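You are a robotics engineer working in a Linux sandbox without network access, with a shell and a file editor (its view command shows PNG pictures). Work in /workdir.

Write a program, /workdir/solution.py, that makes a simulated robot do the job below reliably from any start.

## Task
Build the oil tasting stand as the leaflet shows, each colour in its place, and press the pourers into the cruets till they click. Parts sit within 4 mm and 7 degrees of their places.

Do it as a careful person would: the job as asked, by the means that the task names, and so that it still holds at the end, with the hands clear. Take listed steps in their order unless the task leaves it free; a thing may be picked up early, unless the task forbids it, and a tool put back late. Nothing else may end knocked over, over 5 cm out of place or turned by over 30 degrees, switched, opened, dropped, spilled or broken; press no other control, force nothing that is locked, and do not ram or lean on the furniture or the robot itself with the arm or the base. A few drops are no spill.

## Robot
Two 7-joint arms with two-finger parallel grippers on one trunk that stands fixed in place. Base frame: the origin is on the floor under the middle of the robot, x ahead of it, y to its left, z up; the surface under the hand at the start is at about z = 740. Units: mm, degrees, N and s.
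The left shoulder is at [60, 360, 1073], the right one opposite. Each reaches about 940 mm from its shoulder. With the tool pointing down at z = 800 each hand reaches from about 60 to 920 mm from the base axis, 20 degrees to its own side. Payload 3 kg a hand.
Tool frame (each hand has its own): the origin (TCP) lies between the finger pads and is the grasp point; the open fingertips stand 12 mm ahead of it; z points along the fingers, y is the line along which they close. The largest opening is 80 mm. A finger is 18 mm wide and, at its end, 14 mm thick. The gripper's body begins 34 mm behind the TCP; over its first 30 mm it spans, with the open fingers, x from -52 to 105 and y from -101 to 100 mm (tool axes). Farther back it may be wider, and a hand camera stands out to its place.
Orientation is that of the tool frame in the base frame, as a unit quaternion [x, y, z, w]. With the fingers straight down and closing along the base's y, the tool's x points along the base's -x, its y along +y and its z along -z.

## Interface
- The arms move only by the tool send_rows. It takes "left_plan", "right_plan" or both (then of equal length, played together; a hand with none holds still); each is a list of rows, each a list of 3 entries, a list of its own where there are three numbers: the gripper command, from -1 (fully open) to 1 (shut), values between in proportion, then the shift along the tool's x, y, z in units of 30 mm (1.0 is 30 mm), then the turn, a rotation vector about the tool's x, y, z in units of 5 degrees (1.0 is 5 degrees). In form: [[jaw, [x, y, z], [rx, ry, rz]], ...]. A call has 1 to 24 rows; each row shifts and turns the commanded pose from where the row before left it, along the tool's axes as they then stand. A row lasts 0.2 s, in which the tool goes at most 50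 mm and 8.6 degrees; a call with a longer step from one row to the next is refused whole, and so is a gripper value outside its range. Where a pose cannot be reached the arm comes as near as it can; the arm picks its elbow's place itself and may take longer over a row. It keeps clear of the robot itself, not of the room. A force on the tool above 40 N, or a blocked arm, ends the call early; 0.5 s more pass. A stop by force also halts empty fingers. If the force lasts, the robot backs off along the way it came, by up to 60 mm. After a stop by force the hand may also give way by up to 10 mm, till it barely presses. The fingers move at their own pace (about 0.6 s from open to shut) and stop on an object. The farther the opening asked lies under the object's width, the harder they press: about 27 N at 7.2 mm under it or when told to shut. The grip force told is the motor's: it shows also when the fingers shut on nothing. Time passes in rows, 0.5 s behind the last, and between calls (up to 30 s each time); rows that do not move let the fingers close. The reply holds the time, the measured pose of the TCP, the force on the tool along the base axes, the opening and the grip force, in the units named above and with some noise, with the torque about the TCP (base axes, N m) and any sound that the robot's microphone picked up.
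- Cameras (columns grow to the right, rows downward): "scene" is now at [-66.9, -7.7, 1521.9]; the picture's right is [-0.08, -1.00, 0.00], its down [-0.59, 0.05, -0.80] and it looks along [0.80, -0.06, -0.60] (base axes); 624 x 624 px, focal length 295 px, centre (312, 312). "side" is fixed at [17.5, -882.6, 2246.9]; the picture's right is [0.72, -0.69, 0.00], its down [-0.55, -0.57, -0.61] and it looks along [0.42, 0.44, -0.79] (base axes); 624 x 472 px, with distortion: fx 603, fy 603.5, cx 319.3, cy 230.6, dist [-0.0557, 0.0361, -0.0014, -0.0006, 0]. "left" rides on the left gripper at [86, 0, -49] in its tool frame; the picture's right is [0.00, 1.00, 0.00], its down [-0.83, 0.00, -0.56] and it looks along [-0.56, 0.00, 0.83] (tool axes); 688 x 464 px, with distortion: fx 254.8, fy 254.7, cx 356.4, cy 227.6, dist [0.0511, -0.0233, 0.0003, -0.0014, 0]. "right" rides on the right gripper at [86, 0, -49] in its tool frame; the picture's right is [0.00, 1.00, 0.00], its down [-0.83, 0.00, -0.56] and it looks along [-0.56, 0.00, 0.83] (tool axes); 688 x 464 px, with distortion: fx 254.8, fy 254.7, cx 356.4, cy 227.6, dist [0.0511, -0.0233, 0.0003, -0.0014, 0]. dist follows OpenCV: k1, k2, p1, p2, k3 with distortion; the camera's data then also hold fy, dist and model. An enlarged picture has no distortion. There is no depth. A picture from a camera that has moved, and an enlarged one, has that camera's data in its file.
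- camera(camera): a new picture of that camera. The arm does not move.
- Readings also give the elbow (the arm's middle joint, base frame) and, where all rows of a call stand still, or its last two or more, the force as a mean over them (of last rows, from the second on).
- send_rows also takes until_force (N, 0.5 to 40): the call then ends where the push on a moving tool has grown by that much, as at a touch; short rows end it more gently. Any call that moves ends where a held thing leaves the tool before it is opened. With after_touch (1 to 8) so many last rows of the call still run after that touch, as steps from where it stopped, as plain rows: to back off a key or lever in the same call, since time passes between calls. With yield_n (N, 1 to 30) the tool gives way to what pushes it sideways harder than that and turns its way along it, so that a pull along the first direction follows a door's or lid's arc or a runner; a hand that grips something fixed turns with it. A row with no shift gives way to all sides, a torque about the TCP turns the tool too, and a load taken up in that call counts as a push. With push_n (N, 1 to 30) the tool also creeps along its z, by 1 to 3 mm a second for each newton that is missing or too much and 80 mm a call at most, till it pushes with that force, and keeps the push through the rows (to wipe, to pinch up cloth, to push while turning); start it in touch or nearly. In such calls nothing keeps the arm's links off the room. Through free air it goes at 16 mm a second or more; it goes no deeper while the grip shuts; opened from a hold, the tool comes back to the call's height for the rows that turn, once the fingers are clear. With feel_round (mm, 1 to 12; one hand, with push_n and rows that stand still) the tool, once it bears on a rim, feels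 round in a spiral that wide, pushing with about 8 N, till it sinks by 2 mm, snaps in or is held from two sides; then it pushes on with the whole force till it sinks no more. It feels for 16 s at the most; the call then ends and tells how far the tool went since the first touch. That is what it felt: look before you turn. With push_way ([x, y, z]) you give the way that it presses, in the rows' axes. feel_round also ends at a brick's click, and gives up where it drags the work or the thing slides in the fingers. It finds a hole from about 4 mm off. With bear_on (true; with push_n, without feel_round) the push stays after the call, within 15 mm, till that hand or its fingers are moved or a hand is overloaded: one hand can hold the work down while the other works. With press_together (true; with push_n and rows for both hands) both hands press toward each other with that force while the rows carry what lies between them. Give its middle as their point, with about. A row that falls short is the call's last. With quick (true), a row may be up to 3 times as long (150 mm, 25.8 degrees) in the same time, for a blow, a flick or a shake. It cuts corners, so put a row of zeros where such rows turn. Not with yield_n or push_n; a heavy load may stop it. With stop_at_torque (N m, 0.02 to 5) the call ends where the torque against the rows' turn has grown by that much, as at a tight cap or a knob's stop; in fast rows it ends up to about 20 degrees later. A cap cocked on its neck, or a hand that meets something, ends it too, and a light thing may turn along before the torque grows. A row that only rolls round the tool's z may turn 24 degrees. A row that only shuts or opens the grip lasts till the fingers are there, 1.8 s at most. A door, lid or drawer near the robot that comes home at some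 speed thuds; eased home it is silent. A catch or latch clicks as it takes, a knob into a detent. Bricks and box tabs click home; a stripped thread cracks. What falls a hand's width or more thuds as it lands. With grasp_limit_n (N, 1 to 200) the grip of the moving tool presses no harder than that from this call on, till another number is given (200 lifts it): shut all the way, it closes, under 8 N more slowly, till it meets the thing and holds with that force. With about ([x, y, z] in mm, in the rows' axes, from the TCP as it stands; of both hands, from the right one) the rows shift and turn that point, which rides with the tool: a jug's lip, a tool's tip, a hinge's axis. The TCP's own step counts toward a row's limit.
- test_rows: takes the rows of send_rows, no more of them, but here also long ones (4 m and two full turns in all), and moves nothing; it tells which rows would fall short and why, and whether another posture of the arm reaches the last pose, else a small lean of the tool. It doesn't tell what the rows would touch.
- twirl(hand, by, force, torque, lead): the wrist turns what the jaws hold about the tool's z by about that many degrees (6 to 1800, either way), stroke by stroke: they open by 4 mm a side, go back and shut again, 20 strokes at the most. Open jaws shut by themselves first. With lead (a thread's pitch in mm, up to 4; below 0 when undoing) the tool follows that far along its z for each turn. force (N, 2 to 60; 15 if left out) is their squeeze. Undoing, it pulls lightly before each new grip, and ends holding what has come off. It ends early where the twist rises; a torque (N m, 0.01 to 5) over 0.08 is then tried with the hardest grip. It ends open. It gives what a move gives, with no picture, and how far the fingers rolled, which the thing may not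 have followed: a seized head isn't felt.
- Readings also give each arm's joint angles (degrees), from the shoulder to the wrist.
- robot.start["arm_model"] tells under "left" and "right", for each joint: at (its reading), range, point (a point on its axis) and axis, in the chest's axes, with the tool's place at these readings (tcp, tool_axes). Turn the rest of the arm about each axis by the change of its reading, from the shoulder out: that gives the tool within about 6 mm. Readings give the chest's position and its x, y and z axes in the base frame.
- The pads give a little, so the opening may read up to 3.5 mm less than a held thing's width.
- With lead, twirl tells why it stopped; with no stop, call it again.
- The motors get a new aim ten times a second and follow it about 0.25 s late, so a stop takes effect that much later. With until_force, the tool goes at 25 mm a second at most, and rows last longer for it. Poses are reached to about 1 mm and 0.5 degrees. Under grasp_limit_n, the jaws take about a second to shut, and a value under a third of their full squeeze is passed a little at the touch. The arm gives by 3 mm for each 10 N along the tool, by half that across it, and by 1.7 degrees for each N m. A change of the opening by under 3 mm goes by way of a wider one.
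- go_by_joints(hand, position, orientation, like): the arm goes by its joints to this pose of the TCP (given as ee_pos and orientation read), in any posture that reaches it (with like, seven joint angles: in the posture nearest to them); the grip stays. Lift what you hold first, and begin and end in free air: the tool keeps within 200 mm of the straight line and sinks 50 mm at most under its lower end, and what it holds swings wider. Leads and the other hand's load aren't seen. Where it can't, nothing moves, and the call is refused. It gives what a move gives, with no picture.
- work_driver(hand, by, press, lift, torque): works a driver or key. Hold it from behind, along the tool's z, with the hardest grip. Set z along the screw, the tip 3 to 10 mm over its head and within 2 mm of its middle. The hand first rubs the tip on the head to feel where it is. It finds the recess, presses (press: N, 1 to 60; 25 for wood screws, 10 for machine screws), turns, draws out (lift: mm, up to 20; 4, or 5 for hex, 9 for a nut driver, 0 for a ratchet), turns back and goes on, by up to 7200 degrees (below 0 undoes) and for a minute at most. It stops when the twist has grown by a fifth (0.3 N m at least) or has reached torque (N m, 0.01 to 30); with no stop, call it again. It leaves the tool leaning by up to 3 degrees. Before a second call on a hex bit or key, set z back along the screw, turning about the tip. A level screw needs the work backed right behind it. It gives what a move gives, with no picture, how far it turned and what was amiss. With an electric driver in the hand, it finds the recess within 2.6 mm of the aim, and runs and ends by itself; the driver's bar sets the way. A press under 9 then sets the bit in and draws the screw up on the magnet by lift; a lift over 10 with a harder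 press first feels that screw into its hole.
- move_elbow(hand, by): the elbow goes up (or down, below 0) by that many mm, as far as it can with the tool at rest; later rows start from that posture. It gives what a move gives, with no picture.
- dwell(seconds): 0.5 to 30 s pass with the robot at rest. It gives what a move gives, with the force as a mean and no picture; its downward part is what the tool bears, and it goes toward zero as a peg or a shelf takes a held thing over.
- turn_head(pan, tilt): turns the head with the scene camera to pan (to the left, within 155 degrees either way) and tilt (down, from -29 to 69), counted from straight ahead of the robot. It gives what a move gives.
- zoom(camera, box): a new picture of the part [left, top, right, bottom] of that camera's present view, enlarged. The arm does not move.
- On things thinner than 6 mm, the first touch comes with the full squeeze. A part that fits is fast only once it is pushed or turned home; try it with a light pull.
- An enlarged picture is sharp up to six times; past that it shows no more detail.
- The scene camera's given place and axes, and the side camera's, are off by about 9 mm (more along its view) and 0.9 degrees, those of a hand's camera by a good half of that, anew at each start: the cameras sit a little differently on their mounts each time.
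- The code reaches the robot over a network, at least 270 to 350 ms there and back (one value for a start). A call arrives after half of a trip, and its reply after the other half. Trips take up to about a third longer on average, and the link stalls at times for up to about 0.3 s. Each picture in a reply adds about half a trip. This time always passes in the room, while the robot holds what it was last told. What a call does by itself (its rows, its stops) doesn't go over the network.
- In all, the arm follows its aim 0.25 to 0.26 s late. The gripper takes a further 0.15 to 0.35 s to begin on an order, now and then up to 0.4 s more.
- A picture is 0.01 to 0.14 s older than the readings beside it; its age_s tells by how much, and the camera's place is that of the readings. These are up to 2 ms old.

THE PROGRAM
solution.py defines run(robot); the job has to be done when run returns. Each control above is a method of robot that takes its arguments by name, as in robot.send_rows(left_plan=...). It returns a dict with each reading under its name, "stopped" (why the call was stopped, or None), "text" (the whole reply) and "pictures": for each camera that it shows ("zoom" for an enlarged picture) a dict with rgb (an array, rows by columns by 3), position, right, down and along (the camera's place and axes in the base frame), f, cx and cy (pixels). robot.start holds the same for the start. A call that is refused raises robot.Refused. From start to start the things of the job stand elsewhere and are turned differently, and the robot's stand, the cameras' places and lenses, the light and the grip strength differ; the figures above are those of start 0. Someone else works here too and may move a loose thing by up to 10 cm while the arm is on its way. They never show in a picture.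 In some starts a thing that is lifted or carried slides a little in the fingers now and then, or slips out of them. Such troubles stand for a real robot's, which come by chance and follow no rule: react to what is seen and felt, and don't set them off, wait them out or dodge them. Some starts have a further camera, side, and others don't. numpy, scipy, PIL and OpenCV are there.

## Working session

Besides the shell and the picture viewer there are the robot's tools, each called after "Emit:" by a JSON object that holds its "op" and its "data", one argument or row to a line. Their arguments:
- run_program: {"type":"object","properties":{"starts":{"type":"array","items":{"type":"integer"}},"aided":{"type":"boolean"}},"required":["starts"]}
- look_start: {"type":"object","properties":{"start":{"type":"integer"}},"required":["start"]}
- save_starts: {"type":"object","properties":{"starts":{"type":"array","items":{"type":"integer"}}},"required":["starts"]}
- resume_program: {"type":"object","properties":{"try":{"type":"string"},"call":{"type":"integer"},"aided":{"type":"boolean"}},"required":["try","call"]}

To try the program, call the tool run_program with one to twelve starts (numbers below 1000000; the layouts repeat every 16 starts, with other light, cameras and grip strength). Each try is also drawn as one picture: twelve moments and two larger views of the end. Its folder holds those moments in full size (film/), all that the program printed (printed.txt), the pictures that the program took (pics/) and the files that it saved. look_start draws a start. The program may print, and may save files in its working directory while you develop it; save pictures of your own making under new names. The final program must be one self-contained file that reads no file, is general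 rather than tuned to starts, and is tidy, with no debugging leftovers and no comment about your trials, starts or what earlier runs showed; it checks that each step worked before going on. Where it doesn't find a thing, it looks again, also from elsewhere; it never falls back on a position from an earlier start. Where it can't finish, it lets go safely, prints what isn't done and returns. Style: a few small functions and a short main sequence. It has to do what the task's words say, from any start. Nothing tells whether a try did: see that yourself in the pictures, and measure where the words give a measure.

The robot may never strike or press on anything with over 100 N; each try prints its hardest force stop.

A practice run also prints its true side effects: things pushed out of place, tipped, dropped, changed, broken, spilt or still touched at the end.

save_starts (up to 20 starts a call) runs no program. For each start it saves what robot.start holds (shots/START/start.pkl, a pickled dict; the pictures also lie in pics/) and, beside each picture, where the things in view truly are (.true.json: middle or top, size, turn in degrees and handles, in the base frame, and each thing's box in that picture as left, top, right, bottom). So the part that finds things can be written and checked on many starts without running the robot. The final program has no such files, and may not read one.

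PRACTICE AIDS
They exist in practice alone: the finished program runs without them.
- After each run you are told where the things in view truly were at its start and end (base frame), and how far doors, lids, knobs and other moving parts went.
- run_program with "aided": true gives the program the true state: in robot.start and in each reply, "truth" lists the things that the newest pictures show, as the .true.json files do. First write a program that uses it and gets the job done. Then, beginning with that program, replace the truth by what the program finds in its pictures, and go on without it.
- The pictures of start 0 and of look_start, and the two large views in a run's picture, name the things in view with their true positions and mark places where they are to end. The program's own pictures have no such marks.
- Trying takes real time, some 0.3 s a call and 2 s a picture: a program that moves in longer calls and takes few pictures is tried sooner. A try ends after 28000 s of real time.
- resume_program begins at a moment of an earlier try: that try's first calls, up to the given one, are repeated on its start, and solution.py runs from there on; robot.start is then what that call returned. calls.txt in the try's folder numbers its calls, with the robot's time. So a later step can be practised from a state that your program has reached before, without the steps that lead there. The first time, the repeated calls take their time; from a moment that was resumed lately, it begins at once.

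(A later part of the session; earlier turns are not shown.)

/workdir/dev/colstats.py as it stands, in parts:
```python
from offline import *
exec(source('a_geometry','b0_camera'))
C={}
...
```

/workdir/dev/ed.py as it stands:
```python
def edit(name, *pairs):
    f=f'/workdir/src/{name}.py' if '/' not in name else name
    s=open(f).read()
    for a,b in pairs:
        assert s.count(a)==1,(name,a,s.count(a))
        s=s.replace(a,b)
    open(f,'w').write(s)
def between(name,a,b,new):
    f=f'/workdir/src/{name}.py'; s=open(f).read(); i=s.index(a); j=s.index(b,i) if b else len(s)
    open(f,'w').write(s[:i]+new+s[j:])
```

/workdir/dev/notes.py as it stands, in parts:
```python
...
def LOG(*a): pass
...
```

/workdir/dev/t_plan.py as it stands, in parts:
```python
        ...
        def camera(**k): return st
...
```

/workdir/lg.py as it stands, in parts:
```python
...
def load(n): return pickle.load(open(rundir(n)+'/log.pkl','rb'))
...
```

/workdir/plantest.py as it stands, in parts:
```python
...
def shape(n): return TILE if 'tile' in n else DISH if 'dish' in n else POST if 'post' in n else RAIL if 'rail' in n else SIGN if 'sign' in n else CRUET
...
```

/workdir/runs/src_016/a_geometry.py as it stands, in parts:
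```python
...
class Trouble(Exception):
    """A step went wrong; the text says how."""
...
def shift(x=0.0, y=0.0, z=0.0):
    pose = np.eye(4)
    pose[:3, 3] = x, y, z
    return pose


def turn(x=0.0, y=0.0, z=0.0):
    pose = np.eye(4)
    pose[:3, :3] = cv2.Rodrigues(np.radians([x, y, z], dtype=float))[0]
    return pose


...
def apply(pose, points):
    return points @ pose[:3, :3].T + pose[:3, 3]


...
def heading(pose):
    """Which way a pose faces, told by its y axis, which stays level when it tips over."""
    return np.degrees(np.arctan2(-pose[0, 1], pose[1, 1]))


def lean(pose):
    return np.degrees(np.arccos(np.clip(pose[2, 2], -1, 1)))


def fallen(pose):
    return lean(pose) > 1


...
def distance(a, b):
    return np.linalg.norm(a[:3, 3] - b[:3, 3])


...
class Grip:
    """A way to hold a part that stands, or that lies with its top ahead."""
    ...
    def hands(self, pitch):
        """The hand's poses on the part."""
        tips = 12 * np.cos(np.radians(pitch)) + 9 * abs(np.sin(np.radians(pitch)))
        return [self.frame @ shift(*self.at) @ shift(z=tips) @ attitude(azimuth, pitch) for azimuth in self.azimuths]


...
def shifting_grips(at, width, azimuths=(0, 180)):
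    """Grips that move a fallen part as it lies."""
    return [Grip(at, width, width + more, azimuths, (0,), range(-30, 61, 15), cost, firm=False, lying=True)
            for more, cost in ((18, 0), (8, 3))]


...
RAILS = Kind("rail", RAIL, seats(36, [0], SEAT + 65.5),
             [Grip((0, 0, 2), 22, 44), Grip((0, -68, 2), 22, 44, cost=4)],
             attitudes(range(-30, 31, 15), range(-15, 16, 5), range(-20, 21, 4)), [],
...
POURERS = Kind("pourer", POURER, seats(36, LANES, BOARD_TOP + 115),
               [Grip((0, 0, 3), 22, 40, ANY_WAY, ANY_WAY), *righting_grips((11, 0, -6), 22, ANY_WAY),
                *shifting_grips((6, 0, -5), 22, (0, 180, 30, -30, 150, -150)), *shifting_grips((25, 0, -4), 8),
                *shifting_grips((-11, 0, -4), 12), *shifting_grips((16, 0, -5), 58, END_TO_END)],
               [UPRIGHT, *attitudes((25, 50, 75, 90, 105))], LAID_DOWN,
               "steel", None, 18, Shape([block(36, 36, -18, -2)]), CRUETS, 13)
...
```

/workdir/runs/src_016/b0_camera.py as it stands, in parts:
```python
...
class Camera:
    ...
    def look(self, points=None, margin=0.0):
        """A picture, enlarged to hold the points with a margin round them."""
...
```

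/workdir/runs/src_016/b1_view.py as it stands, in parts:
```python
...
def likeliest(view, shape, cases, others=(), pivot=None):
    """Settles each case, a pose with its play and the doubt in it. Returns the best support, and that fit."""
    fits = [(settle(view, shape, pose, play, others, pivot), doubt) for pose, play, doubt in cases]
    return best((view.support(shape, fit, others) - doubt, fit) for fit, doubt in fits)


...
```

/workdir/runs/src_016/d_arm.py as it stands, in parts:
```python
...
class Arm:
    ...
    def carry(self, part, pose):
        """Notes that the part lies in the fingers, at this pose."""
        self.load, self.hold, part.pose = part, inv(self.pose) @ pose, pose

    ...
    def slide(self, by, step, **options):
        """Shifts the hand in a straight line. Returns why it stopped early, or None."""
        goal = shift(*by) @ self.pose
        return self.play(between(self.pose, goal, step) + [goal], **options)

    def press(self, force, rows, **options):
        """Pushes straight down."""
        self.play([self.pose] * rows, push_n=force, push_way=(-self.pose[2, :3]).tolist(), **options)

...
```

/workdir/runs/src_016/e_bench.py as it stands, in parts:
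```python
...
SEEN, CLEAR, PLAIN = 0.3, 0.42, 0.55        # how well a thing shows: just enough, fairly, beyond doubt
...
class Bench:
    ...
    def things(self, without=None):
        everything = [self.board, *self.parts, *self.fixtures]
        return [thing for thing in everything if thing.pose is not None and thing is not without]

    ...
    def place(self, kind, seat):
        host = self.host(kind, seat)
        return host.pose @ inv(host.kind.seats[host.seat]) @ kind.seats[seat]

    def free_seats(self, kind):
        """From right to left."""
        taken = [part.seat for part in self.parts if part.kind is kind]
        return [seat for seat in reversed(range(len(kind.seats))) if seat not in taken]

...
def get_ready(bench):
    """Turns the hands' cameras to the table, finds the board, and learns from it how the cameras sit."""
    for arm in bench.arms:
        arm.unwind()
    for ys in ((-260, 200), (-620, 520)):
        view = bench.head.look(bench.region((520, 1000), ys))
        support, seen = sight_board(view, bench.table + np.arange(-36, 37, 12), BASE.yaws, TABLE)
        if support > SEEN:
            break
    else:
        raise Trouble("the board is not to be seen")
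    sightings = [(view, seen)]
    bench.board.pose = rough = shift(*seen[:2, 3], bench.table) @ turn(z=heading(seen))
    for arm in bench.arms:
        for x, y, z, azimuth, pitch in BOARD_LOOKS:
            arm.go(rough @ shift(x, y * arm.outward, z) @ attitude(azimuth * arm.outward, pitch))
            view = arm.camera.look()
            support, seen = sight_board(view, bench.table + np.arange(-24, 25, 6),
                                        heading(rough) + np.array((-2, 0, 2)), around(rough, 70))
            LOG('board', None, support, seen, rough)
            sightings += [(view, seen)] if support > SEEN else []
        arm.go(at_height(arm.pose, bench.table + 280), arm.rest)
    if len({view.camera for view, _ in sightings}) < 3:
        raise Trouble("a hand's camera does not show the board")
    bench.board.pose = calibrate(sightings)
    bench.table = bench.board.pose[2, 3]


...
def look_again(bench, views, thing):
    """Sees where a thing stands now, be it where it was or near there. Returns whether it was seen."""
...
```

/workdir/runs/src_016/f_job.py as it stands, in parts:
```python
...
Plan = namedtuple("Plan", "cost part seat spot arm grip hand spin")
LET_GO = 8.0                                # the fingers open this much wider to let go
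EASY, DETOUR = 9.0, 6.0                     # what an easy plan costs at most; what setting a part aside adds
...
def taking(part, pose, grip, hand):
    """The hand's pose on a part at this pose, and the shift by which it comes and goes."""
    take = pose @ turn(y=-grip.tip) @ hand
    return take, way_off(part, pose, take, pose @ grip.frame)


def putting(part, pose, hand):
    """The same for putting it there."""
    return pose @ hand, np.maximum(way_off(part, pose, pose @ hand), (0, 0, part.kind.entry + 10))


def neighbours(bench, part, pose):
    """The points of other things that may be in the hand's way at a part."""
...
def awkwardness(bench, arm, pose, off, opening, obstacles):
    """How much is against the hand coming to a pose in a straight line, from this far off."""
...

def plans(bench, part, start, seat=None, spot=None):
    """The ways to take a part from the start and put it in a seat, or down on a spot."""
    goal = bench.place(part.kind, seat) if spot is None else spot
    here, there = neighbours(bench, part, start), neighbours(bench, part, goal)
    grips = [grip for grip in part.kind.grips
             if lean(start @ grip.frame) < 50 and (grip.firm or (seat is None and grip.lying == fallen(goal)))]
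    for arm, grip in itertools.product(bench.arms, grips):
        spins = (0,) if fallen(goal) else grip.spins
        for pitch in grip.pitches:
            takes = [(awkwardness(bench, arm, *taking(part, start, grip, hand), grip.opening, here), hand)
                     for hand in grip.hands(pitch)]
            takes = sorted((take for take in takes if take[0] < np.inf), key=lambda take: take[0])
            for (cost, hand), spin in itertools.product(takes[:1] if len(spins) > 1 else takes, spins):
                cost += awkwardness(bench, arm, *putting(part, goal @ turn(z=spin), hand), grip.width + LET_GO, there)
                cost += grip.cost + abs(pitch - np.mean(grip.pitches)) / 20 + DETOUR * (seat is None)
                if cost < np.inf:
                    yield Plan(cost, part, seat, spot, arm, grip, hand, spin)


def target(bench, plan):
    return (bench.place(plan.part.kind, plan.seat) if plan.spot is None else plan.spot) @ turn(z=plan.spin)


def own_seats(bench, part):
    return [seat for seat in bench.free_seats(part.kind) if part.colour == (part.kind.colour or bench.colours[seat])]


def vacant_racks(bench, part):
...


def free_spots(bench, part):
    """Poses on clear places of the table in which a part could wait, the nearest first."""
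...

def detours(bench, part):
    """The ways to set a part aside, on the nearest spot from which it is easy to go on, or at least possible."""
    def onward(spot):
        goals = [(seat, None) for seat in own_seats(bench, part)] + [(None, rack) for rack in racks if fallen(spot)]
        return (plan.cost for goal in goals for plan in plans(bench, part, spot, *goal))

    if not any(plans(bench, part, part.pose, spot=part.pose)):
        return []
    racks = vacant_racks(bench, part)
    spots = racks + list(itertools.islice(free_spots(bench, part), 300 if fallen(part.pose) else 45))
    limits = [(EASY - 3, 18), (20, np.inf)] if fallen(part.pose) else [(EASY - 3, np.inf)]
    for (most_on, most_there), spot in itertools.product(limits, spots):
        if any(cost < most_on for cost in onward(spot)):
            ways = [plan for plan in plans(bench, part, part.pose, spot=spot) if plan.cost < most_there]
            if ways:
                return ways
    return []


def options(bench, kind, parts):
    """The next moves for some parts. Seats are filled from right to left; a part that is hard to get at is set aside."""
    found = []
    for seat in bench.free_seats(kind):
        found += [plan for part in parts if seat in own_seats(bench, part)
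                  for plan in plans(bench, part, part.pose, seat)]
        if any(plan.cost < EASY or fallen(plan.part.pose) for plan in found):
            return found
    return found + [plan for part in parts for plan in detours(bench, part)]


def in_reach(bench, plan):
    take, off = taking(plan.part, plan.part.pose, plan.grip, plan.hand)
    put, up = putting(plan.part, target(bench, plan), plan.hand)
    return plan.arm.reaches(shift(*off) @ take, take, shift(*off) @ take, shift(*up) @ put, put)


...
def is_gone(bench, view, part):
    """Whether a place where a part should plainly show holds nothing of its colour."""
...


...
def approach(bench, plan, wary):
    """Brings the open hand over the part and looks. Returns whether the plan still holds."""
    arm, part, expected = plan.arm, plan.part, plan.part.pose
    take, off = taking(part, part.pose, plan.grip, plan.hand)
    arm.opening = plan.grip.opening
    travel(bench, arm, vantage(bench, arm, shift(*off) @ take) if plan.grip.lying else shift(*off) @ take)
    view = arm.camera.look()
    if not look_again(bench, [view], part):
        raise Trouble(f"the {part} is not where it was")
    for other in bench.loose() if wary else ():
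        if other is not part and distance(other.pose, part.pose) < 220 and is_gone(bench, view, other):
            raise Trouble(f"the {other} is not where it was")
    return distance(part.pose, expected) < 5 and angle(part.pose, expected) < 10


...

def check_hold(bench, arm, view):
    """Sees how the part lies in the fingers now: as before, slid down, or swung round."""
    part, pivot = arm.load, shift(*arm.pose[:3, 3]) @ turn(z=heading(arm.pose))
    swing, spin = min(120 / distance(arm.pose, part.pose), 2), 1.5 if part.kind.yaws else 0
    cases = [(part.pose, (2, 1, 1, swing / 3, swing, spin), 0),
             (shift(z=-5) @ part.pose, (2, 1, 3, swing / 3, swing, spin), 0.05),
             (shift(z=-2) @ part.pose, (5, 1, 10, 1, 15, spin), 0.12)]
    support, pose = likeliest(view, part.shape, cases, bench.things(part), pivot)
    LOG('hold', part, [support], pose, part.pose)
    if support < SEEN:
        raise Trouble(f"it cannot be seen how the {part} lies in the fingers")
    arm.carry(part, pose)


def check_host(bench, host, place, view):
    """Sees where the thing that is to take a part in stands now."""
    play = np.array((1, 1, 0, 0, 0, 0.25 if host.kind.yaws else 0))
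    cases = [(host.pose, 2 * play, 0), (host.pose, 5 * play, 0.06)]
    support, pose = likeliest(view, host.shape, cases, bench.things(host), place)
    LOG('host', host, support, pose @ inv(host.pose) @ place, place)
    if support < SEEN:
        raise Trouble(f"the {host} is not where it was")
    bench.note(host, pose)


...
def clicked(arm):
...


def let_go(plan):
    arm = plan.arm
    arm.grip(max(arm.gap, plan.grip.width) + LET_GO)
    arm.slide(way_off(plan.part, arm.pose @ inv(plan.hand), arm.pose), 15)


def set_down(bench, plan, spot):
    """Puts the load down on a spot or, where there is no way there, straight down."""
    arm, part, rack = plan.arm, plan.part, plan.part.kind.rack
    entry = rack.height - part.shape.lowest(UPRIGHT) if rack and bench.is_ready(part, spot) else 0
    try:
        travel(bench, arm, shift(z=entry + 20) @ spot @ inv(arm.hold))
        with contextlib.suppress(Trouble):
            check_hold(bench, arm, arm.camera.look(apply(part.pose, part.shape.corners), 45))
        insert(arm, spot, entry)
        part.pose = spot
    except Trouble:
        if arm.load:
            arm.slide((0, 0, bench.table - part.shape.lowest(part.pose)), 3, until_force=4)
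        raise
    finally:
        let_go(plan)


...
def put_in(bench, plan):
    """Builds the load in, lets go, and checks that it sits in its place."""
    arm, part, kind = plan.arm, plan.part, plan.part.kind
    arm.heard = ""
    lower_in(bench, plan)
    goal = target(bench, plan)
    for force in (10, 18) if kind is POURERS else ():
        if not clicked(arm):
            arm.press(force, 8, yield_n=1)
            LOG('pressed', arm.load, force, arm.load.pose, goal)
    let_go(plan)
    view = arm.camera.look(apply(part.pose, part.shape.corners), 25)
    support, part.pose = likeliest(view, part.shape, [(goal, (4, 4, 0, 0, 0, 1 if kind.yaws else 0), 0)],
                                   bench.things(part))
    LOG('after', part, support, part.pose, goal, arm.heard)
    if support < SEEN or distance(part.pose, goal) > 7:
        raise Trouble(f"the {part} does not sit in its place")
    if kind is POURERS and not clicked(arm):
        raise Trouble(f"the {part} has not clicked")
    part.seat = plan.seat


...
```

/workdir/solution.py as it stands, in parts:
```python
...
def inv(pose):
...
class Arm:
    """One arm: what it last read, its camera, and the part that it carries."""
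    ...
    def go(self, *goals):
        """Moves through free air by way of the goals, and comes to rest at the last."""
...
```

```bash
cd /workdir/dev && cat > /tmp/e1.py <<'EOF'
from ed import *
edit('a_geometry',
 ("[Grip((0, 0, 2), 22, 44), Grip((0, -68, 2), 22, 44, cost=4)]", "[Grip((0, 0, -5), 26, 46), Grip((0, -68, -5), 26, 46, cost=4)]"),
 ("range(-30, 61, 15), cost, firm=False", "range(-30, 61, 5), cost, firm=False"))
between('f_job', 'def plans(', 'def target(', '''def holds(bench, part, start, firm=False):
    """The ways to take hold of a part at the start: the cost of each, the arm, the grip and the hand's pose."""
    here, found = neighbours(bench, part, start), []
    grips = [grip for grip in part.kind.grips if lean(start @ grip.frame) < 50 and grip.firm >= firm]
    for arm, grip in itertools.product(bench.arms, grips):
        for pitch in grip.pitches:
            against = grip.cost + abs(pitch - np.mean(grip.pitches)) / 20
            takes = [(against + awkwardness(bench, arm, *taking(part, start, grip, hand), grip.opening, here), hand)
                     for hand in grip.hands(pitch)]
            takes = sorted(takes, key=lambda take: take[0])[:1 if len(grip.spins) > 1 else None]
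            found += [(cost, arm, grip, hand) for cost, hand in takes if cost < np.inf]
    return found


def plans(bench, part, ways, seat=None, spot=None):
    """The plans that put a part, held in one of these ways, in a seat or down on a spot."""
    goal = bench.place(part.kind, seat) if spot is None else spot
    there = neighbours(bench, part, goal)
    for first, arm, grip, hand in ways:
        suits = grip.firm or (seat is None and grip.lying == fallen(goal))
        for spin in ((0,) if fallen(goal) else grip.spins) if suits else ():
            cost = awkwardness(bench, arm, *putting(part, goal @ turn(z=spin), hand), grip.width + LET_GO, there)
            if cost < np.inf:
                yield Plan(first + cost + DETOUR * (seat is None), part, seat, spot, arm, grip, hand, spin)


''')
between('f_job', 'def detours(', 'def in_reach(', '''def detours(bench, part):
    """The plans that set a part aside, on the nearest spot from which it is easy to go on, or at least possible."""
    def onward(spot):
        goals = [(seat, None) for seat in own_seats(bench, part)] + [(None, rack) for rack in racks if fallen(spot)]
        firm_ways = holds(bench, part, spot, firm=True)
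        return (plan.cost for goal in goals for plan in plans(bench, part, firm_ways, *goal))

    ways, racks = holds(bench, part, part.pose), vacant_racks(bench, part)
    if not ways:
        return []
    spots = racks + list(itertools.islice(free_spots(bench, part), 300 if fallen(part.pose) else 45))
    limits = [(EASY - 3, 18), (20, np.inf)] if fallen(part.pose) else [(EASY - 3, np.inf)]
    for (most_on, most_there), spot in itertools.product(limits, spots):
        if any(cost < most_on for cost in onward(spot)):
            found = [plan for plan in plans(bench, part, ways, spot=spot) if plan.cost < most_there]
            if found:
                return found
    return []


def options(bench, kind, parts):
    """The next moves for some parts. Seats are filled from right to left; a part that is hard to get at is set aside."""
    found = []
    for seat in bench.free_seats(kind):
        found += [plan for part in parts if seat in own_seats(bench, part)
                  for plan in plans(bench, part, holds(bench, part, part.pose, firm=True), seat)]
        if any(plan.cost < EASY or fallen(plan.part.pose) for plan in found):
            return found
    return found + [plan for part in parts for plan in detours(bench, part)]


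''')
edit('f_job',
 ("""    view = arm.camera.look()
    if not look_again(bench, [view], part):
""", """    close, wide = arm.camera.look(apply(part.pose, part.shape.corners), 30), arm.camera.look()
    if not look_again(bench, [close, wide], part):
"""),
 ("is_gone(bench, view, other):\n            raise", "is_gone(bench, wide, other):\n            raise"))
between('f_job', 'def check_hold(', 'def check_host(', '''def slides(plan):
    """How far down the part may have slid while the fingers still hold the same piece of it."""
    tips = apply(plan.grip.frame, np.array(plan.grip.at))[2]
    feet, tops = plan.part.shape.boxes[:, :, 2].T
    misjudged = [-5] if plan.part.last is not None else []      # a dropped part may have lain higher than it seemed
    return [*misjudged, 5, *np.arange(11, tops[feet < max(tips, 1)].max() - tips, 6)]


def check_hold(bench, plan, view):
    """Sees how the part lies in the fingers now: as before, slid down, or swung round."""
    arm, part = plan.arm, plan.part
    pivot = shift(*arm.pose[:3, 3]) @ turn(z=heading(arm.pose))
    swing, spin = min(120 / distance(arm.pose, part.pose), 2), 1.5 if part.kind.yaws else 0
    cases = [(part.pose, (2, 1, 1, swing / 3, swing, spin), 0),
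             *((shift(z=-by) @ part.pose, (2, 1, 3, swing / 3, swing, spin), 0.05) for by in slides(plan)),
             (shift(z=-2) @ part.pose, (5, 1, 10, 1, 15, spin), 0.12)]
    support, pose = likeliest(view, part.shape, cases, bench.things(part), pivot)
    LOG('hold', part, [support], pose, part.pose)
    if support < SEEN:
        raise Trouble(f"it cannot be seen how the {part} lies in the fingers")
    arm.carry(part, pose)


''')
edit('f_job',
 ("check_hold(bench, arm, arm.camera.look(", "check_hold(bench, plan, arm.camera.look("),
 ("        check_hold(bench, arm, view)\n", "        check_hold(bench, plan, view)\n"),
 ("""    for force in (10, 18) if kind is POURERS else ():
        if not clicked(arm):
            arm.press(force, 8, yield_n=1)
            LOG('pressed', arm.load, force, arm.load.pose, goal)
""", """    if kind is POURERS:
        click_home(plan)
"""),
 ("def let_go(plan):", '''def click_home(plan):
    """Presses a pourer till it clicks: as it is held, or else with the fingertips on its collar."""
    arm = plan.arm
    if not clicked(arm):
        arm.press(12, 3, feel_round=4)
        LOG('pressed', arm.load, 1, arm.pose, arm.pose)
    if not clicked(arm):
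        arm.grip(plan.grip.width + LET_GO)
        arm.slide((0, 0, 20), 10)
        arm.grip(13)
        arm.slide((0, 0, -35), 2, until_force=12)
        LOG('pressed', plan.part, 2, arm.pose, arm.pose)


def let_go(plan):'''))
EOF
python3 /tmp/e1.py 2>&1 || PYTHONPATH=. python3 /tmp/e1.py; cd /workdir; export OMP_NUM_THREADS=1 OPENBLAS_NUM_THREADS=1; python3 dev/notes.py "
for s in range(400,412):
    n=(16,s); L=load(n)
    for e in notes(n):
        if e['tag']=='down' and 'rail' in e['name']:
            side='left' if 'left_plan' in L[e['call']][1] else 'right'
            print(s,side,round(180-lean(e['pose'])),e['pose'][:3,3].round(),L[e['call']+1][2].get(side+'_finger_gap'))
"
```

```text
Traceback (most recent call last):
  File "/tmp/e1.py", line 1, in <module>
    from ed import *
ModuleNotFoundError: No module named 'ed'
400 right 30 [ 881. -144.  769.] 21.3
401 right 30 [ 884. -111.  770.] 21.2
401 right 30 [ 883. -113.  771.] 21.4
402 right 35 [884. -79. 770.] 21.3
403 right 35 [ 895. -118.  769.] 21.1
403 right 30 [ 889. -120.  769.] 20.9
404 right 30 [869. -69. 769.] 21.2
405 right 30 [868. -64. 767.] 21.6
406 right 30 [ 874. -121.  769.] 21.3
406 right 30 [ 882. -123.  770.] 21.6
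407 right 35 [883. -73. 768.] 21.2
408 right 30 [ 885. -110.  768.] 21.3
409 right 30 [879. -65. 768.] 21.4
409 right 30 [ 880. -131.  770.] 21.2
410 right 30 [ 873. -120.  767.] 21.4
411 right 40 [ 894. -118.  769.] 21.6
```

```bash
cd /workdir; export OMP_NUM_THREADS=1 OPENBLAS_NUM_THREADS=1; (python3 dev/t_plan.py 0 1 2 3 4 5 6 7 > /tmp/p1.txt 2>&1 &) ; python3 dev/t_plan.py 8 9 10 11 12 13 14 15 > /tmp/p2.txt 2>&1; sleep 20; cat /tmp/p1.txt /tmp/p2.txt
```

```text
0 29  til: dis: pos: [Nonel[848. 141.][780. 246. -20.   0.] c9 az22>10 p25>25 g1 z936] rai: cru: pou: sig:
1 28  til: dis: pos: [Nonel[850. 166.][780. 236.  -0.   0.] c11 az47>60 p40>40 g1 z896] rai: [0r[884. -43.] c10 az0>0 p30>30 g1 z873] cru: pou: sig:
2 40  til: dis: [Noner[ 801. -382.][ 780. -347.   -0.    0.] c9 az15>-15 p50>50 g0 z841] pos: rai: cru: pou: sig:
3 27  til: dis: pos: rai: cru: pou: sig:
4 25  til: dis: pos: rai: cru: pou: sig:
5 30  til: dis: [0r[ 797. -299.] c2 az0>30 p20>20 g0 SIDE z841] pos: [Nonel[830. 179.][710. 249.  20.   0.] c11 az44>50 p40>40 g1 z956] rai: cru: pou: sig:
6 25  til: dis: pos: rai: cru: pou: sig:
7 27  til: dis: pos: [Noner[ 826. -346.][ 815. -346.   -0.    0.] c12 az-66>-30 p55>55 g1 z857] rai: cru: pou: sig:
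8 32  til: dis: pos: [Noner[ 904. -286.][ 885. -251.   -0.    0.] c15 az-30>-60 p55>55 g1 z876] [Nonel[849. 195.][780. 335.  -0.   0.] c15 az-5>-15 p15>15 g1 z956] rai: [0r[886. -41.] c10 az-1>0 p30>30 g1 z873] cru: pou: sig:
9 30  til: dis: [Noner[ 810. -374.][ 780. -374.   -0.    0.] c9 az-15>-30 p55>55 g0 z841] pos: rai: cru: pou: sig:
10 25  til: dis: pos: rai: cru: pou: sig:
11 29  til: dis: pos: rai: cru: pou: sig:
12 29  til: dis: [2r[ 789. -357.] c4 az-60>30 p25>25 g0 SIDE z841] pos: [1r[ 902. -252.] c9 az-52>-90 p50>50 g0 z856] rai: cru: pou: sig:
13 30  til: dis: pos: [Noner[ 890. -282.][ 885. -282.  -20.    0.] c10 az-21>-35 p50>50 g1 z876] rai: [0r[881. -44.] c10 az4>0 p30>30 g1 z873] cru: pou: sig:
14 25  til: dis: pos: rai: cru: pou: sig:
15 26  til: dis: pos: rai: cru: pou: sig:
```

```bash
cd /workdir && cat > dev/noclick.py <<'EOF'


# practice only: leaves pourers short of the click
_insert, _press, COUNT = insert, Arm.press, [0]
def insert(arm, goal, entry, feel=2.5):
    if arm.load.kind is not POURERS or COUNT[0] > 2: return _insert(arm, goal, entry, feel)
    COUNT[0] += 1
    arm.go(shift(z=entry + 7) @ goal @ inv(arm.hold))
    side = (0, 3, 0) if COUNT[0] == 3 else (0, 0, 0)
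    for above in (18, 16): arm.slide((shift(z=above) @ goal - arm.load.pose)[:3, 3] + side, 5)
    arm.slide((0, 0, -9), 2, until_force=3)
    LOG('lowered', arm.load, 0, arm.load.pose, goal, COUNT[0], arm.heard)
    if COUNT[0] == 1:
        def once(*a, **k): Arm.press = _press
        Arm.press = once
    return True
EOF
cat src/*.py dev/noclick.py dev/record.py > solution.py && python3 -m py_compile solution.py
```

```text
(no output)
```

Emit:
{"op": "run_program", "data": {
  "starts": [500,501,502,503],
  "aided": true
}}

```text
start 500: the program ran to its end; ended at 809 s after 416 calls; force stops 0; side effects: none; picture: runs/017_start500/film.png
truly, at the start (base frame, mm): oak post middle [900.0, 145.0, 782.0], turned -70.0 degrees; oak post middle [820.0, -312.0, 782.0], turned -100.0 degrees; cruet rail middle [869.0, -70.0, 757.0], turned -92.0 degrees; lemon oil cruet middle [901.0, 247.0, 797.0], turned -76.0 degrees; dipping dish middle [725.0, -281.0, 755.0], turned -53.0 degrees; lemon tile middle [740.0, -465.0, 765.0], turned -90.0 degrees; basil oil cruet middle [831.0, 283.0, 797.0], turned -75.0 degrees; dipping dish middle [557.0, -252.0, 755.0], turned -91.0 degrees; basil tile middle [640.0, -465.0, 765.0], turned -90.0 degrees; chilli oil cruet middle [749.0, 284.0, 797.0], turned -101.0 degrees; dipping dish middle [707.0, -380.0, 755.0], turned -79.0 degrees; chilli tile middle [790.0, -465.0, 765.0], turned -90.0 degrees; garlic oil cruet middle [758.0, 385.0, 797.0], turned -97.0 degrees; dipping dish middle [579.0, -370.0, 755.0], turned -100.0 degrees; garlic tile middle [690.0, -465.0, 765.0], turned -90.0 degrees; tasting sign middle [865.0, -385.0, 855.0], turned -90.0 degrees
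truly, at the end (base frame, mm): oak post middle [755.0, 105.0, 793.0], turned -90.0 degrees; oak post middle [755.0, -207.0, 793.0], turned -90.0 degrees; cruet rail middle [756.0, -50.0, 821.0], turned -90.0 degrees; lemon oil cruet middle [757.0, 51.0, 821.0], turned -89.0 degrees; dipping dish middle [685.0, 51.0, 765.0], turned 22.0 degrees; lemon tile middle [638.0, 52.0, 770.0], turned -90.0 degrees; basil oil cruet middle [757.0, -15.0, 821.0], turned -87.0 degrees; dipping dish middle [685.0, -16.0, 765.0], turned -61.0 degrees; basil tile middle [638.0, -16.0, 770.0], turned -90.0 degrees; chilli oil cruet middle [755.0, -86.0, 821.0], turned -141.0 degrees; dipping dish middle [685.0, -84.0, 765.0], turned -38.0 degrees; chilli tile middle [638.0, -84.0, 770.0], turned -90.0 degrees; garlic oil cruet middle [756.0, -153.0, 821.0], turned -144.0 degrees; dipping dish middle [685.0, -152.0, 765.0], turned -85.0 degrees; garlic tile middle [638.0, -152.0, 770.0], turned -90.0 degrees; tasting sign middle [798.0, -51.0, 860.0], turned -90.0 degrees
The stand is built.
calls 417 robot time 809.2 cpu 105

start 501: the program ran to its end; ended at 981 s after 468 calls; force stops 0; side effects: none; picture: runs/017_start501/film.png
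truly, at the start (base frame, mm): oak post middle [830.0, 178.0, 782.0], turned -76.0 degrees; oak post middle [860.0, -269.0, 782.0], turned -102.0 degrees; cruet rail middle [867.0, -64.0, 757.0], turned -90.0 degrees; lemon oil cruet middle [927.0, 229.0, 797.0], turned -99.0 degrees; dipping dish middle [797.0, -300.0, 755.0], turned -113.0 degrees; lemon tile middle [740.0, -465.0, 765.0], turned -90.0 degrees; basil oil cruet middle [856.0, 247.0, 797.0], turned -115.0 degrees; dipping dish middle [656.0, -272.0, 755.0], turned -88.0 degrees; basil tile middle [640.0, -465.0, 765.0], turned -90.0 degrees; chilli oil cruet middle [777.0, 250.0, 797.0], turned -68.0 degrees; dipping dish middle [721.0, -378.0, 755.0], turned -106.0 degrees; chilli tile middle [790.0, -465.0, 765.0], turned -90.0 degrees; garlic oil cruet middle [703.0, 367.0, 797.0], turned -79.0 degrees; dipping dish middle [617.0, -367.0, 755.0], turned -59.0 degrees; garlic tile middle [690.0, -465.0, 765.0], turned -90.0 degrees; tasting sign middle [865.0, -385.0, 855.0], turned -90.0 degrees
truly, at the end (base frame, mm): oak post middle [755.0, 106.0, 792.0], turned -90.0 degrees; oak post middle [753.0, -206.0, 792.0], turned -91.0 degrees; cruet rail middle [753.0, -50.0, 821.0], turned -90.0 degrees; lemon oil cruet middle [754.0, 52.0, 821.0], turned -114.0 degrees; dipping dish middle [685.0, 52.0, 765.0], turned -82.0 degrees; lemon tile middle [638.0, 53.0, 770.0], turned -91.0 degrees; basil oil cruet middle [753.0, -15.0, 821.0], turned -126.0 degrees; dipping dish middle [684.0, -15.0, 765.0], turned 12.0 degrees; basil tile middle [638.0, -15.0, 770.0], turned -91.0 degrees; chilli oil cruet middle [753.0, -83.0, 821.0], turned -98.0 degrees; dipping dish middle [684.0, -83.0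, 765.0], turned -36.0 degrees; chilli tile middle [637.0, -83.0, 770.0], turned -90.0 degrees; garlic oil cruet middle [754.0, -152.0, 821.0], turned -123.0 degrees; dipping dish middle [683.0, -152.0, 765.0], turned -44.0 degrees; garlic tile middle [637.0, -151.0, 770.0], turned -90.0 degrees; tasting sign middle [797.0, -51.0, 860.0], turned -90.0 degrees
Trouble: the yellow tile is no longer in the fingers.
The stand is built.
calls 469 robot time 981.1 cpu 300

start 502: the program ran to its end; ended at 879 s after 447 calls; force stops 0; side effects: none; picture: runs/017_start502/film.png
truly, at the start (base frame, mm): oak post middle [802.0, 264.0, 782.0], turned -64.0 degrees; oak post middle [830.0, -263.0, 782.0], turned -115.0 degrees; cruet rail middle [875.0, -53.0, 757.0], turned -91.0 degrees; lemon oil cruet middle [899.0, 251.0, 797.0], turned -74.0 degrees; dipping dish middle [734.0, -291.0, 755.0], turned -119.0 degrees; lemon tile middle [740.0, -465.0, 765.0], turned -90.0 degrees; basil oil cruet middle [746.0, 289.0, 797.0], turned -93.0 degrees; dipping dish middle [578.0, -210.0, 755.0], turned -84.0 degrees; basil tile middle [640.0, -465.0, 765.0], turned -90.0 degrees; chilli oil cruet middle [960.0, 350.0, 797.0], turned -101.0 degrees; dipping dish middle [717.0, -373.0, 755.0], turned -90.0 degrees; chilli tile middle [790.0, -465.0, 765.0], turned -90.0 degrees; garlic oil cruet middle [823.0, 398.0, 797.0], turned -70.0 degrees; dipping dish middle [612.0, -359.0, 755.0], turned -94.0 degrees; garlic tile middle [690.0, -465.0, 765.0], turned -90.0 degrees; tasting sign middle [865.0, -385.0, 855.0], turned -90.0 degrees
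truly, at the end (base frame, mm): oak post middle [759.0, 106.0, 792.0], turned -90.0 degrees; oak post middle [757.0, -205.0, 792.0], turned -90.0 degrees; cruet rail middle [758.0, -49.0, 821.0], turned -90.0 degrees; lemon oil cruet middle [757.0, 53.0, 821.0], turned -90.0 degrees; dipping dish middle [690.0, 53.0, 765.0], turned -89.0 degrees; lemon tile middle [643.0, 54.0, 770.0], turned -90.0 degrees; basil oil cruet middle [757.0, -15.0, 821.0], turned -108.0 degrees; dipping dish middle [689.0, -14.0, 765.0], turned -54.0 degrees; basil tile middle [642.0, -15.0, 770.0], turned -90.0 degrees; chilli oil cruet middle [758.0, -83.0, 821.0], turned -117.0 degrees; dipping dish middle [688.0, -84.0, 765.0], turned -59.0 degrees; chilli tile middle [642.0, -82.0, 770.0], turned -91.0 degrees; garlic oil cruet middle [759.0, -152.0, 821.0], turned -115.0 degrees; dipping dish middle [688.0, -151.0, 765.0], turned -3.0 degrees; garlic tile middle [642.0, -150.0, 770.0], turned -91.0 degrees; tasting sign middle [801.0, -49.0, 860.0], turned -91.0 degrees
The stand is built.
calls 448 robot time 878.4 cpu 110

start 503: the program ran to its end; ended at 1099 s after 527 calls; force stops 0; side effects: none; picture: runs/017_start503/film.png
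truly, at the start (base frame, mm): oak post middle [829.0, 180.0, 782.0], turned -66.0 degrees; oak post middle [826.0, -346.0, 782.0], turned -126.0 degrees; cruet rail middle [884.0, -73.0, 757.0], turned -90.0 degrees; lemon oil cruet middle [830.0, 262.0, 797.0], turned -78.0 degrees; dipping dish middle [723.0, -306.0, 755.0], turned -90.0 degrees; lemon tile middle [740.0, -465.0, 765.0], turned -90.0 degrees; basil oil cruet middle [725.0, 276.0, 797.0], turned -128.0 degrees; dipping dish middle [642.0, -279.0, 755.0], turned -83.0 degrees; basil tile middle [640.0, -465.0, 765.0], turned -90.0 degrees; chilli oil cruet middle [916.0, 376.0, 797.0], turned -92.0 degrees; dipping dish middle [737.0, -386.0, 755.0], turned -111.0 degrees; chilli tile middle [790.0, -465.0, 765.0], turned -90.0 degrees; garlic oil cruet middle [844.0, 360.0, 797.0], turned -69.0 degrees; dipping dish middle [566.0, -369.0, 755.0], turned -92.0 degrees; garlic tile middle [690.0, -465.0, 765.0], turned -90.0 degrees; tasting sign middle [865.0, -385.0, 855.0], turned -90.0 degrees
truly, at the end (base frame, mm): oak post middle [756.0, 105.0, 792.0], turned -90.0 degrees; oak post middle [755.0, -207.0, 792.0], turned -90.0 degrees; cruet rail middle [756.0, -52.0, 821.0], turned -90.0 degrees; lemon oil cruet middle [757.0, 51.0, 821.0], turned -93.0 degrees; dipping dish middle [687.0, 51.0, 765.0], turned -54.0 degrees; lemon tile middle [639.0, 51.0, 770.0], turned -90.0 degrees; basil oil cruet middle [757.0, -18.0, 821.0], turned -143.0 degrees; dipping dish middle [685.0, -16.0, 765.0], turned -8.0 degrees; basil tile middle [640.0, -16.0, 770.0], turned -90.0 degrees; chilli oil cruet middle [756.0, -85.0, 821.0], turned -141.0 degrees; dipping dish middle [686.0, -85.0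, 765.0], turned -36.0 degrees; chilli tile middle [639.0, -84.0, 770.0], turned -90.0 degrees; garlic oil cruet middle [757.0, -155.0, 821.0], turned -112.0 degrees; dipping dish middle [685.0, -153.0, 765.0], turned -64.0 degrees; garlic tile middle [640.0, -152.0, 770.0], turned -90.0 degrees; tasting sign middle [860.0, -247.0, 783.0], turned -96.0 degrees
Trouble: the right arm falls short.
Trouble: no sign can be found and reached.
Trouble: no sign can be found and reached.
Giving up: the sign step cannot be finished.
Not done: slate sign.
calls 528 robot time 1099.0 cpu 240
```

```bash
cd /workdir; export OMP_NUM_THREADS=1 OPENBLAS_NUM_THREADS=1; python3 dev/notes.py "
for s in range(500,504):
    n=(17,s); L=load(n); digest(n)
    for e in notes(n):
        if e['tag']=='down' and 'rail' in e['name']:
            side='left' if 'left_plan' in L[e['call']][1] else 'right'
            print(s,side,round(180-lean(e['pose'])),e['pose'][:3,3].round(),L[e['call']+1][2].get(side+'_finger_gap'))
    tell(n,name='rail',tags=('pre','down','hold','lowered','after'))
    tell(n,name='pourer',tags=('pre','lowered','pressed','after'))
n=(17,503)
c=[e['call'] for e in notes(n) if e['tag']=='plan' and 'sign' in e['name']][0]
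tell(n,c,tags=('plan','pre','down','hold','host','lowered','aim','trouble','search','after'))
"
```

```text
500 66:gtiR hold0.79(1 0 -3)1 l1.9 | 174:opoR hold0.59(0 -0 -2)1 | 191:opoL hold0.66(-0 -0 -3)0 | 209:oraR hold0.75(2 0 0)5 | 322:spoL l6.7 p0.0 p0.0 | 343:spoL l6.7 p0.0 | 362:spoL l13.3 p0.0 after0.78(1 2)'snap' | 397:ssiR hold0.62(-2 -1 -2)1 after0.50(-1 3)''
500 right 25 [868. -70. 763.] 23.0
213 pre oak rail (0.70) d(0.5 0.0 0.0) r(0.0 0.0 -0.0) vsT(-1.0 0.2 0.8) 
215 down oak rail  d(-0.4 -0.2 0.4) r(-0.1 -0.2 0.1) 
219 hold oak rail (0.75) d(2.1 0.1 0.1) r(0.1 -5.2 0.0) vsT(-0.2 0.2 4.4) tilt5 
221 hold oak rail (0.76) d(0.2 -0.0 0.3) r(-0.1 -0.2 0.0) vsT(-0.6 0.3 2.0) 
225 lowered oak rail  d(0.4 0.5 1.2) r(-0.1 -0.0 -0.1) 
228 after oak rail (0.66) d(0.2 0.2 0.0) r(0.0 0.0 -0.1) vsT(-0.8 -0.5 0.3) 
325 pre steel pourer (0.58) d(2.1 0.4 0.0) r(0.0 0.0 0.0) 
335 lowered steel pourer  d(0.4 0.3 6.7) r(0.2 0.1 -0.1) 1 
335 pressed steel pourer (1.00) d(0.0 0.0 0.0) r(0.0 -0.0 -0.0) 
339 pressed steel pourer (2.00) d(0.0 0.0 0.0) r(-0.0 0.0 0.0) 
342 after steel pourer (0.78) d(0.2 -1.0 0.0) r(0.0 0.0 0.0) snap
346 pre steel pourer (0.58) d(2.7 0.9 0.0) r(0.0 0.0 0.0) 
357 lowered steel pourer  d(-0.5 -0.4 6.7) r(-0.1 0.4 -0.0) 2 
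358 pressed steel pourer (1.00) d(0.0 0.0 0.0) r(-0.0 -0.0 -0.0) 
361 after steel pourer (0.78) d(0.4 -0.3 0.0) r(0.0 0.0 -0.0) snap
365 pre steel pourer (0.63) d(2.4 0.4 0.0) r(0.0 0.0 0.0) 
375 lowered steel pourer  d(0.1 2.8 13.3) r(-0.1 0.1 -0.3) 3 
376 pressed steel pourer (1.00) d(0.0 0.0 0.0) r(0.0 0.0 -0.0) 
379 after steel pourer (0.78) d(1.1 2.4 0.0) r(0.0 0.0 0.0) snap
383 pre steel pourer (0.64) d(2.8 0.7 0.0) r(0.0 0.0 0.0) 
393 lowered steel pourer  d(-0.2 -0.1 0.6) r(-0.3 0.1 0.0) 
396 after steel pourer (0.77) d(0.1 0.2 0.0) r(0.0 0.0 0.0) snap
501 89:ytiR TROUBLE | 110:ytiR l1.8 | 146:rdiR l8.9 f-0.8 | 164:gdiR l8.5 f0.5 | 253:oraR hold0.61(3 -1 0)14 | 306:rcrL l1.6 | 368:spoL l6.6 p0.0 p0.0 | 390:spoL l6.5 p0.0 | 409:spoL l13.7 p0.0 | 427:spoL pre0.59 | 448:ssiR pre0.45 host0.79(2 -2) after0.49(-1 3)''
501 right 25 [866. -64. 762.] 23.2
109 pre oak rail (0.78) d(-1.0 -0.9 0.0) r(0.0 0.0 0.0) vsT(-1.6 -0.5 -0.4) 
258 pre oak rail (0.70) d(1.4 -0.1 0.0) r(0.0 0.0 -0.0) vsT(-0.2 -0.6 -0.4) 
260 down oak rail  d(-0.8 0.3 0.3) r(-0.0 0.0 0.3) 
264 hold oak rail (0.61) d(3.5 -0.9 0.5) r(-0.0 -14.5 0.3) vsT(1.2 -0.5 7.7) tilt15 
266 hold oak rail (0.77) d(0.0 0.2 -0.0) r(-0.1 -0.2 0.0) vsT(-0.9 -0.9 0.6) 
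270 lowered oak rail  d(0.4 0.3 0.7) r(0.0 0.1 0.2) 
273 after oak rail (0.72) d(0.2 -0.1 0.0) r(0.0 0.0 0.2) vsT(-0.7 -0.6 -0.9) 
109 pre steel pourer (0.56) d(0.1 0.0 0.0) r(0.0 0.0 0.0) 
109 pre steel pourer (0.53) d(0.1 0.0 0.0) r(0.0 0.0 0.0) 
109 pre steel pourer (0.52) d(-0.0 0.0 0.0) r(0.0 0.0 0.0) 
109 pre steel pourer (0.17) d(3.4 4.1 0.0) r(0.0 0.0 0.0) 
371 pre steel pourer (0.61) d(2.9 0.3 0.0) r(0.0 0.0 0.0) 
382 lowered steel pourer  d(0.8 -0.0 6.6) r(-0.1 0.0 0.3) 1 
382 pressed steel pourer (1.00) d(0.0 0.0 0.0) r(0.0 0.0 0.0) 
386 pressed steel pourer (2.00) d(0.0 0.0 0.0) r(0.0 0.0 0.0) 
389 after steel pourer (0.75) d(1.2 -0.0 0.0) r(0.0 0.0 -0.0) snap
394 pre steel pourer (0.59) d(3.6 0.4 0.0) r(0.0 0.0 0.0) 
404 lowered steel pourer  d(-0.0 0.4 6.5) r(-0.2 0.0 -0.1) 2 
405 pressed steel pourer (1.00) d(0.0 0.0 0.0) r(0.0 0.0 0.0) 
408 after steel pourer (0.75) d(0.3 -0.3 0.0) r(0.0 0.0 -0.0) snap
412 pre steel pourer (0.63) d(4.0 0.1 0.0) r(0.0 0.0 0.0) 
422 lowered steel pourer  d(0.2 3.4 13.7) r(0.1 0.0 -0.1) 3 
423 pressed steel pourer (1.00) d(0.0 0.0 0.0) r(0.0 0.0 0.0) 
426 after steel pourer (0.77) d(-0.4 0.9 0.0) r(0.0 0.0 0.0) snap
430 pre steel pourer (0.59) d(5.3 0.0 0.0) r(0.0 0.0 0.0) 
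434 pre steel pourer (0.58) d(-0.2 0.1 0.0) r(0.0 0.0 0.0) 
444 lowered steel pourer  d(0.8 -0.0 0.7) r(-0.2 0.2 0.0) 
447 after steel pourer (0.79) d(1.2 0.2 0.0) r(0.0 0.0 0.0) snap
502 110:bdiR pre0.54 | 132:rdiR l8.5 f-0.2 after0.82(4 0)'' | 156:gdiR host0.71(3 1) | 228:oraR hold0.65(7 -0 1)11 | 347:spoL l5.8 p0.0 p0.0 | 369:spoL l7.4 p0.0 | 387:spoL l12.7 p0.0 | 424:ssiR pre0.57
502 right 25 [ 875. -122.  761.] 22.9
233 pre oak rail (0.68) d(0.9 1.7 0.0) r(0.0 0.0 0.0) vsT(0.6 -0.3 -0.6) 
235 down oak rail  d(1.6 -0.7 0.3) r(0.2 -0.1 -0.3) 
239 hold oak rail (0.65) d(6.5 -0.1 0.6) r(-0.5 -11.5 -0.5) vsT(2.1 -0.1 6.3) tilt12 
241 hold oak rail (0.75) d(0.1 0.2 -0.2) r(-0.0 -0.4 0.2) vsT(1.5 0.6 -0.5) tilt1 
245 lowered oak rail  d(0.7 0.5 0.6) r(-0.2 -0.3 0.3) 
248 after oak rail (0.69) d(0.2 0.5 0.0) r(0.0 0.0 0.2) vsT(1.0 0.1 -1.1) 
351 pre steel pourer (0.62) d(0.9 0.4 0.0) r(0.0 0.0 0.0) 
361 lowered steel pourer  d(0.2 -0.1 5.8) r(-0.0 -0.3 0.0) 1 
361 pressed steel pourer (1.00) d(0.0 0.0 0.0) r(-0.0 0.0 0.0) 
365 pressed steel pourer (2.00) d(0.0 0.0 0.0) r(0.0 -0.0 0.0) 
368 after steel pourer (0.80) d(0.6 -0.5 0.0) r(0.0 0.0 -0.0) snap
372 pre steel pourer (0.63) d(1.1 1.1 0.0) r(0.0 0.0 0.0) 
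382 lowered steel pourer  d(-0.9 0.5 7.4) r(0.0 -0.2 -0.1) 2 
383 pressed steel pourer (1.00) d(0.0 0.0 0.0) r(-0.0 -0.0 0.0) 
386 after steel pourer (0.80) d(0.0 -0.7 0.0) r(0.0 0.0 0.0) snap
390 pre steel pourer (0.60) d(2.0 1.7 0.0) r(0.0 0.0 0.0) 
400 lowered steel pourer  d(1.1 2.7 12.7) r(0.0 -0.0 -0.2) 3 
401 pressed steel pourer (1.00) d(0.0 0.0 0.0) r(0.0 0.0 0.0) 
404 after steel pourer (0.80) d(-0.1 1.0 0.0) r(0.0 0.0 -0.0) snap
409 pre steel pourer (0.62) d(1.8 1.4 0.0) r(0.0 0.0 0.0) 
420 lowered steel pourer  d(0.3 0.5 0.6) r(-0.1 -0.1 -0.1) 
423 after steel pourer (0.76) d(-0.3 0.1 0.0) r(0.0 0.0 -0.0) snap
503 32:btiR l14.2 f0.3 | 70:gtiR l14.0 f-0.2 | 91:ytiR l13.9 f0.3 after0.77(2 -2)'' | 111:bdiR host0.86(2 -1) | 202:opoR hold0.40(0 -1 -0)0 l3.2 | 237:oraR hold0.68(1 0 -0)8 | 354:spoL l7.1 p0.0 p0.0 | 377:spoL l7.2 p0.0 | 397:spoL l13.0 p0.0 | 415:spoL l1.7 | 432:ssiR hold0.63(-1 0 -6)1 l7.6 f7.4 y7.3 hold0.68(-0 -3 0)1 l7.6 f6.8 y6.9 l7.0 f6.4 y6.3 l6.4 y6.3 l6.3 y6.2 hold0.68(1 3 1)1 l6.8 y6.8 TROUBLE TROUBLE TROUBLE
503 right 25 [ 882. -140.  763.] 22.5
240 pre oak rail (0.74) d(0.7 0.2 0.0) r(0.0 0.0 0.1) vsT(0.2 0.2 0.8) 
242 down oak rail  d(-1.9 0.3 0.5) r(-0.2 0.0 -0.0) 
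246 hold oak rail (0.68) d(1.0 0.5 -0.1) r(-0.8 -7.7 0.1) vsT(0.4 0.4 6.3) tilt8 
248 hold oak rail (0.75) d(0.1 -0.3 -0.1) r(0.0 -0.3 -0.0) vsT(-0.0 0.5 1.0) tilt1 
252 lowered oak rail  d(0.2 -0.1 0.4) r(-0.0 -0.1 0.2) 
255 after oak rail (0.74) d(0.4 -0.0 0.0) r(0.0 0.0 0.2) vsT(0.1 0.0 0.3) 
357 pre steel pourer (0.63) d(2.6 0.6 0.0) r(0.0 0.0 0.0) 
369 lowered steel pourer  d(-0.2 -1.2 7.1) r(0.1 0.1 0.1) 1 
369 pressed steel pourer (1.00) d(0.0 0.0 0.0) r(0.0 0.0 0.0) 
373 pressed steel pourer (2.00) d(0.0 0.0 0.0) r(0.0 -0.0 -0.0) 
376 after steel pourer (0.78) d(0.8 -0.9 0.0) r(0.0 0.0 0.0) snap
381 pre steel pourer (0.62) d(3.2 0.7 0.0) r(0.0 0.0 0.0) 
392 lowered steel pourer  d(-0.6 -0.4 7.2) r(-0.3 0.4 -0.2) 2 
393 pressed steel pourer (1.00) d(0.0 0.0 0.0) r(-0.0 -0.0 0.0) 
396 after steel pourer (0.77) d(0.6 -1.0 0.0) r(0.0 0.0 -0.0) snap
400 pre steel pourer (0.66) d(3.5 0.3 0.0) r(0.0 0.0 0.0) 
410 lowered steel pourer  d(-0.2 3.7 13.0) r(0.2 0.2 0.0) 3 
411 pressed steel pourer (1.00) d(0.0 0.0 0.0) r(-0.0 0.0 0.0) 
414 after steel pourer (0.80) d(0.4 0.1 0.0) r(0.0 0.0 -0.0) snap
418 pre steel pourer (0.65) d(3.3 0.5 0.0) r(0.0 0.0 0.0) 
428 lowered steel pourer  d(0.2 0.3 1.7) r(-0.1 -0.4 0.1) 
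431 after steel pourer (0.79) d(0.5 0.5 0.0) r(0.0 0.0 -0.0) snap
432 plan slate sign (15.49)(862 -384 746) right 6 [ 20.  20. -88.] 0
437 pre slate sign (0.51) d(1.6 -2.0 0.0) r(0.0 0.0 -0.7) vsT(-1.0 -0.9 0.8) 
439 down slate sign  d(0.5 -0.5 0.4) r(-0.4 0.1 -0.2) 
445 hold slate sign (0.63) d(-0.6 0.0 -6.1) r(-0.8 0.2 -0.1) vsT(-1.0 -1.6 -5.2) 
445 host walnut board (0.82) d(0.4 0.3 0.0) r(0.0 0.0 0.1) 
447 hold slate sign (0.67) d(-0.6 -2.0 0.4) r(-0.7 0.1 0.1) vsT(-1.5 -1.7 -3.8) tilt1 
447 host walnut board (0.82) d(0.1 -0.6 0.0) r(0.0 0.0 0.0) 
450 aim slate sign  d(0.5 -0.1 17.1) r(0.1 -0.3 0.1) 
451 lowered slate sign  d(0.4 0.8 7.6) r(0.2 -0.2 0.1) 
456 hold slate sign (0.68) d(-0.4 -2.8 0.3) r(-0.7 0.1 0.0) vsT(-0.3 -1.8 -2.9) tilt2 
456 host walnut board (0.80) d(-0.1 0.1 0.0) r(0.0 0.0 -0.1) 
459 aim slate sign  d(-0.3 0.1 17.1) r(-0.4 0.1 0.1) 
460 lowered slate sign  d(-0.3 0.2 7.6) r(-0.4 -0.0 0.1) 
465 hold slate sign (0.69) d(-0.3 -1.0 0.0) r(-0.3 0.0 -0.0) vsT(-1.2 -3.6 -2.9) tilt3 
465 host walnut board (0.81) d(0.2 0.3 0.0) r(0.0 0.0 0.2) 
468 aim slate sign  d(-0.4 -0.7 16.9) r(-0.0 -0.2 -0.1) 
469 lowered slate sign  d(-0.2 -1.1 7.0) r(-0.0 -0.2 -0.1) 
474 hold slate sign (0.61) d(0.1 0.0 -0.0) r(-0.1 0.0 0.0) vsT(0.5 -4.0 -2.4) tilt4 
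474 host walnut board (0.81) d(-0.1 0.2 0.0) r(0.0 0.0 -0.0) 
477 aim slate sign  d(0.3 0.3 17.0) r(0.2 0.2 0.0) 
478 lowered slate sign  d(0.5 0.3 6.4) r(0.2 0.0 -0.0) 
482 hold slate sign (0.65) d(-0.3 -1.3 -0.3) r(-0.3 0.1 -0.2) vsT(-0.6 -4.4 -2.5) tilt4 
482 host walnut board (0.80) d(-0.1 -0.2 0.0) r(0.0 0.0 0.0) 
485 aim slate sign  d(0.5 0.3 17.0) r(-0.1 0.0 0.2) 
486 lowered slate sign  d(0.5 0.5 6.3) r(-0.1 0.0 0.2) 
490 hold slate sign (0.68) d(0.7 3.4 0.8) r(0.9 -0.2 0.1) vsT(-0.8 -0.6 -1.1) tilt4 
490 host walnut board (0.82) d(0.1 0.2 0.0) r(0.0 0.0 -0.0) 
493 aim slate sign  d(-0.4 0.3 16.5) r(-0.0 -0.3 0.1) 
494 lowered slate sign  d(0.7 -0.3 6.8) r(-0.0 -0.3 0.1) 
503 trouble None  the right arm falls short
514 pre walnut board (0.67) d(0.8 -0.1 0.0) r(0.0 0.0 0.0) 
514 pre slate sign (0.09) d(3.2 -3.8 0.0) r(-0.0 -0.0 -4.9) vsT(-7.1 -126.6 73.5) tilt73 
514 search slate sign (0.49)(792 -12 803) 
514 trouble None  no sign can be found and reached
526 pre walnut board (0.60) d(-0.9 0.0 0.0) r(0.0 0.0 -0.1) 
526 pre slate sign (0.62) d(-0.3 -0.4 0.0) r(-0.0 -0.0 0.1) vsT(-68.7 234.6 113.7) tilt73 
526 trouble None  no sign can be found and reached
```

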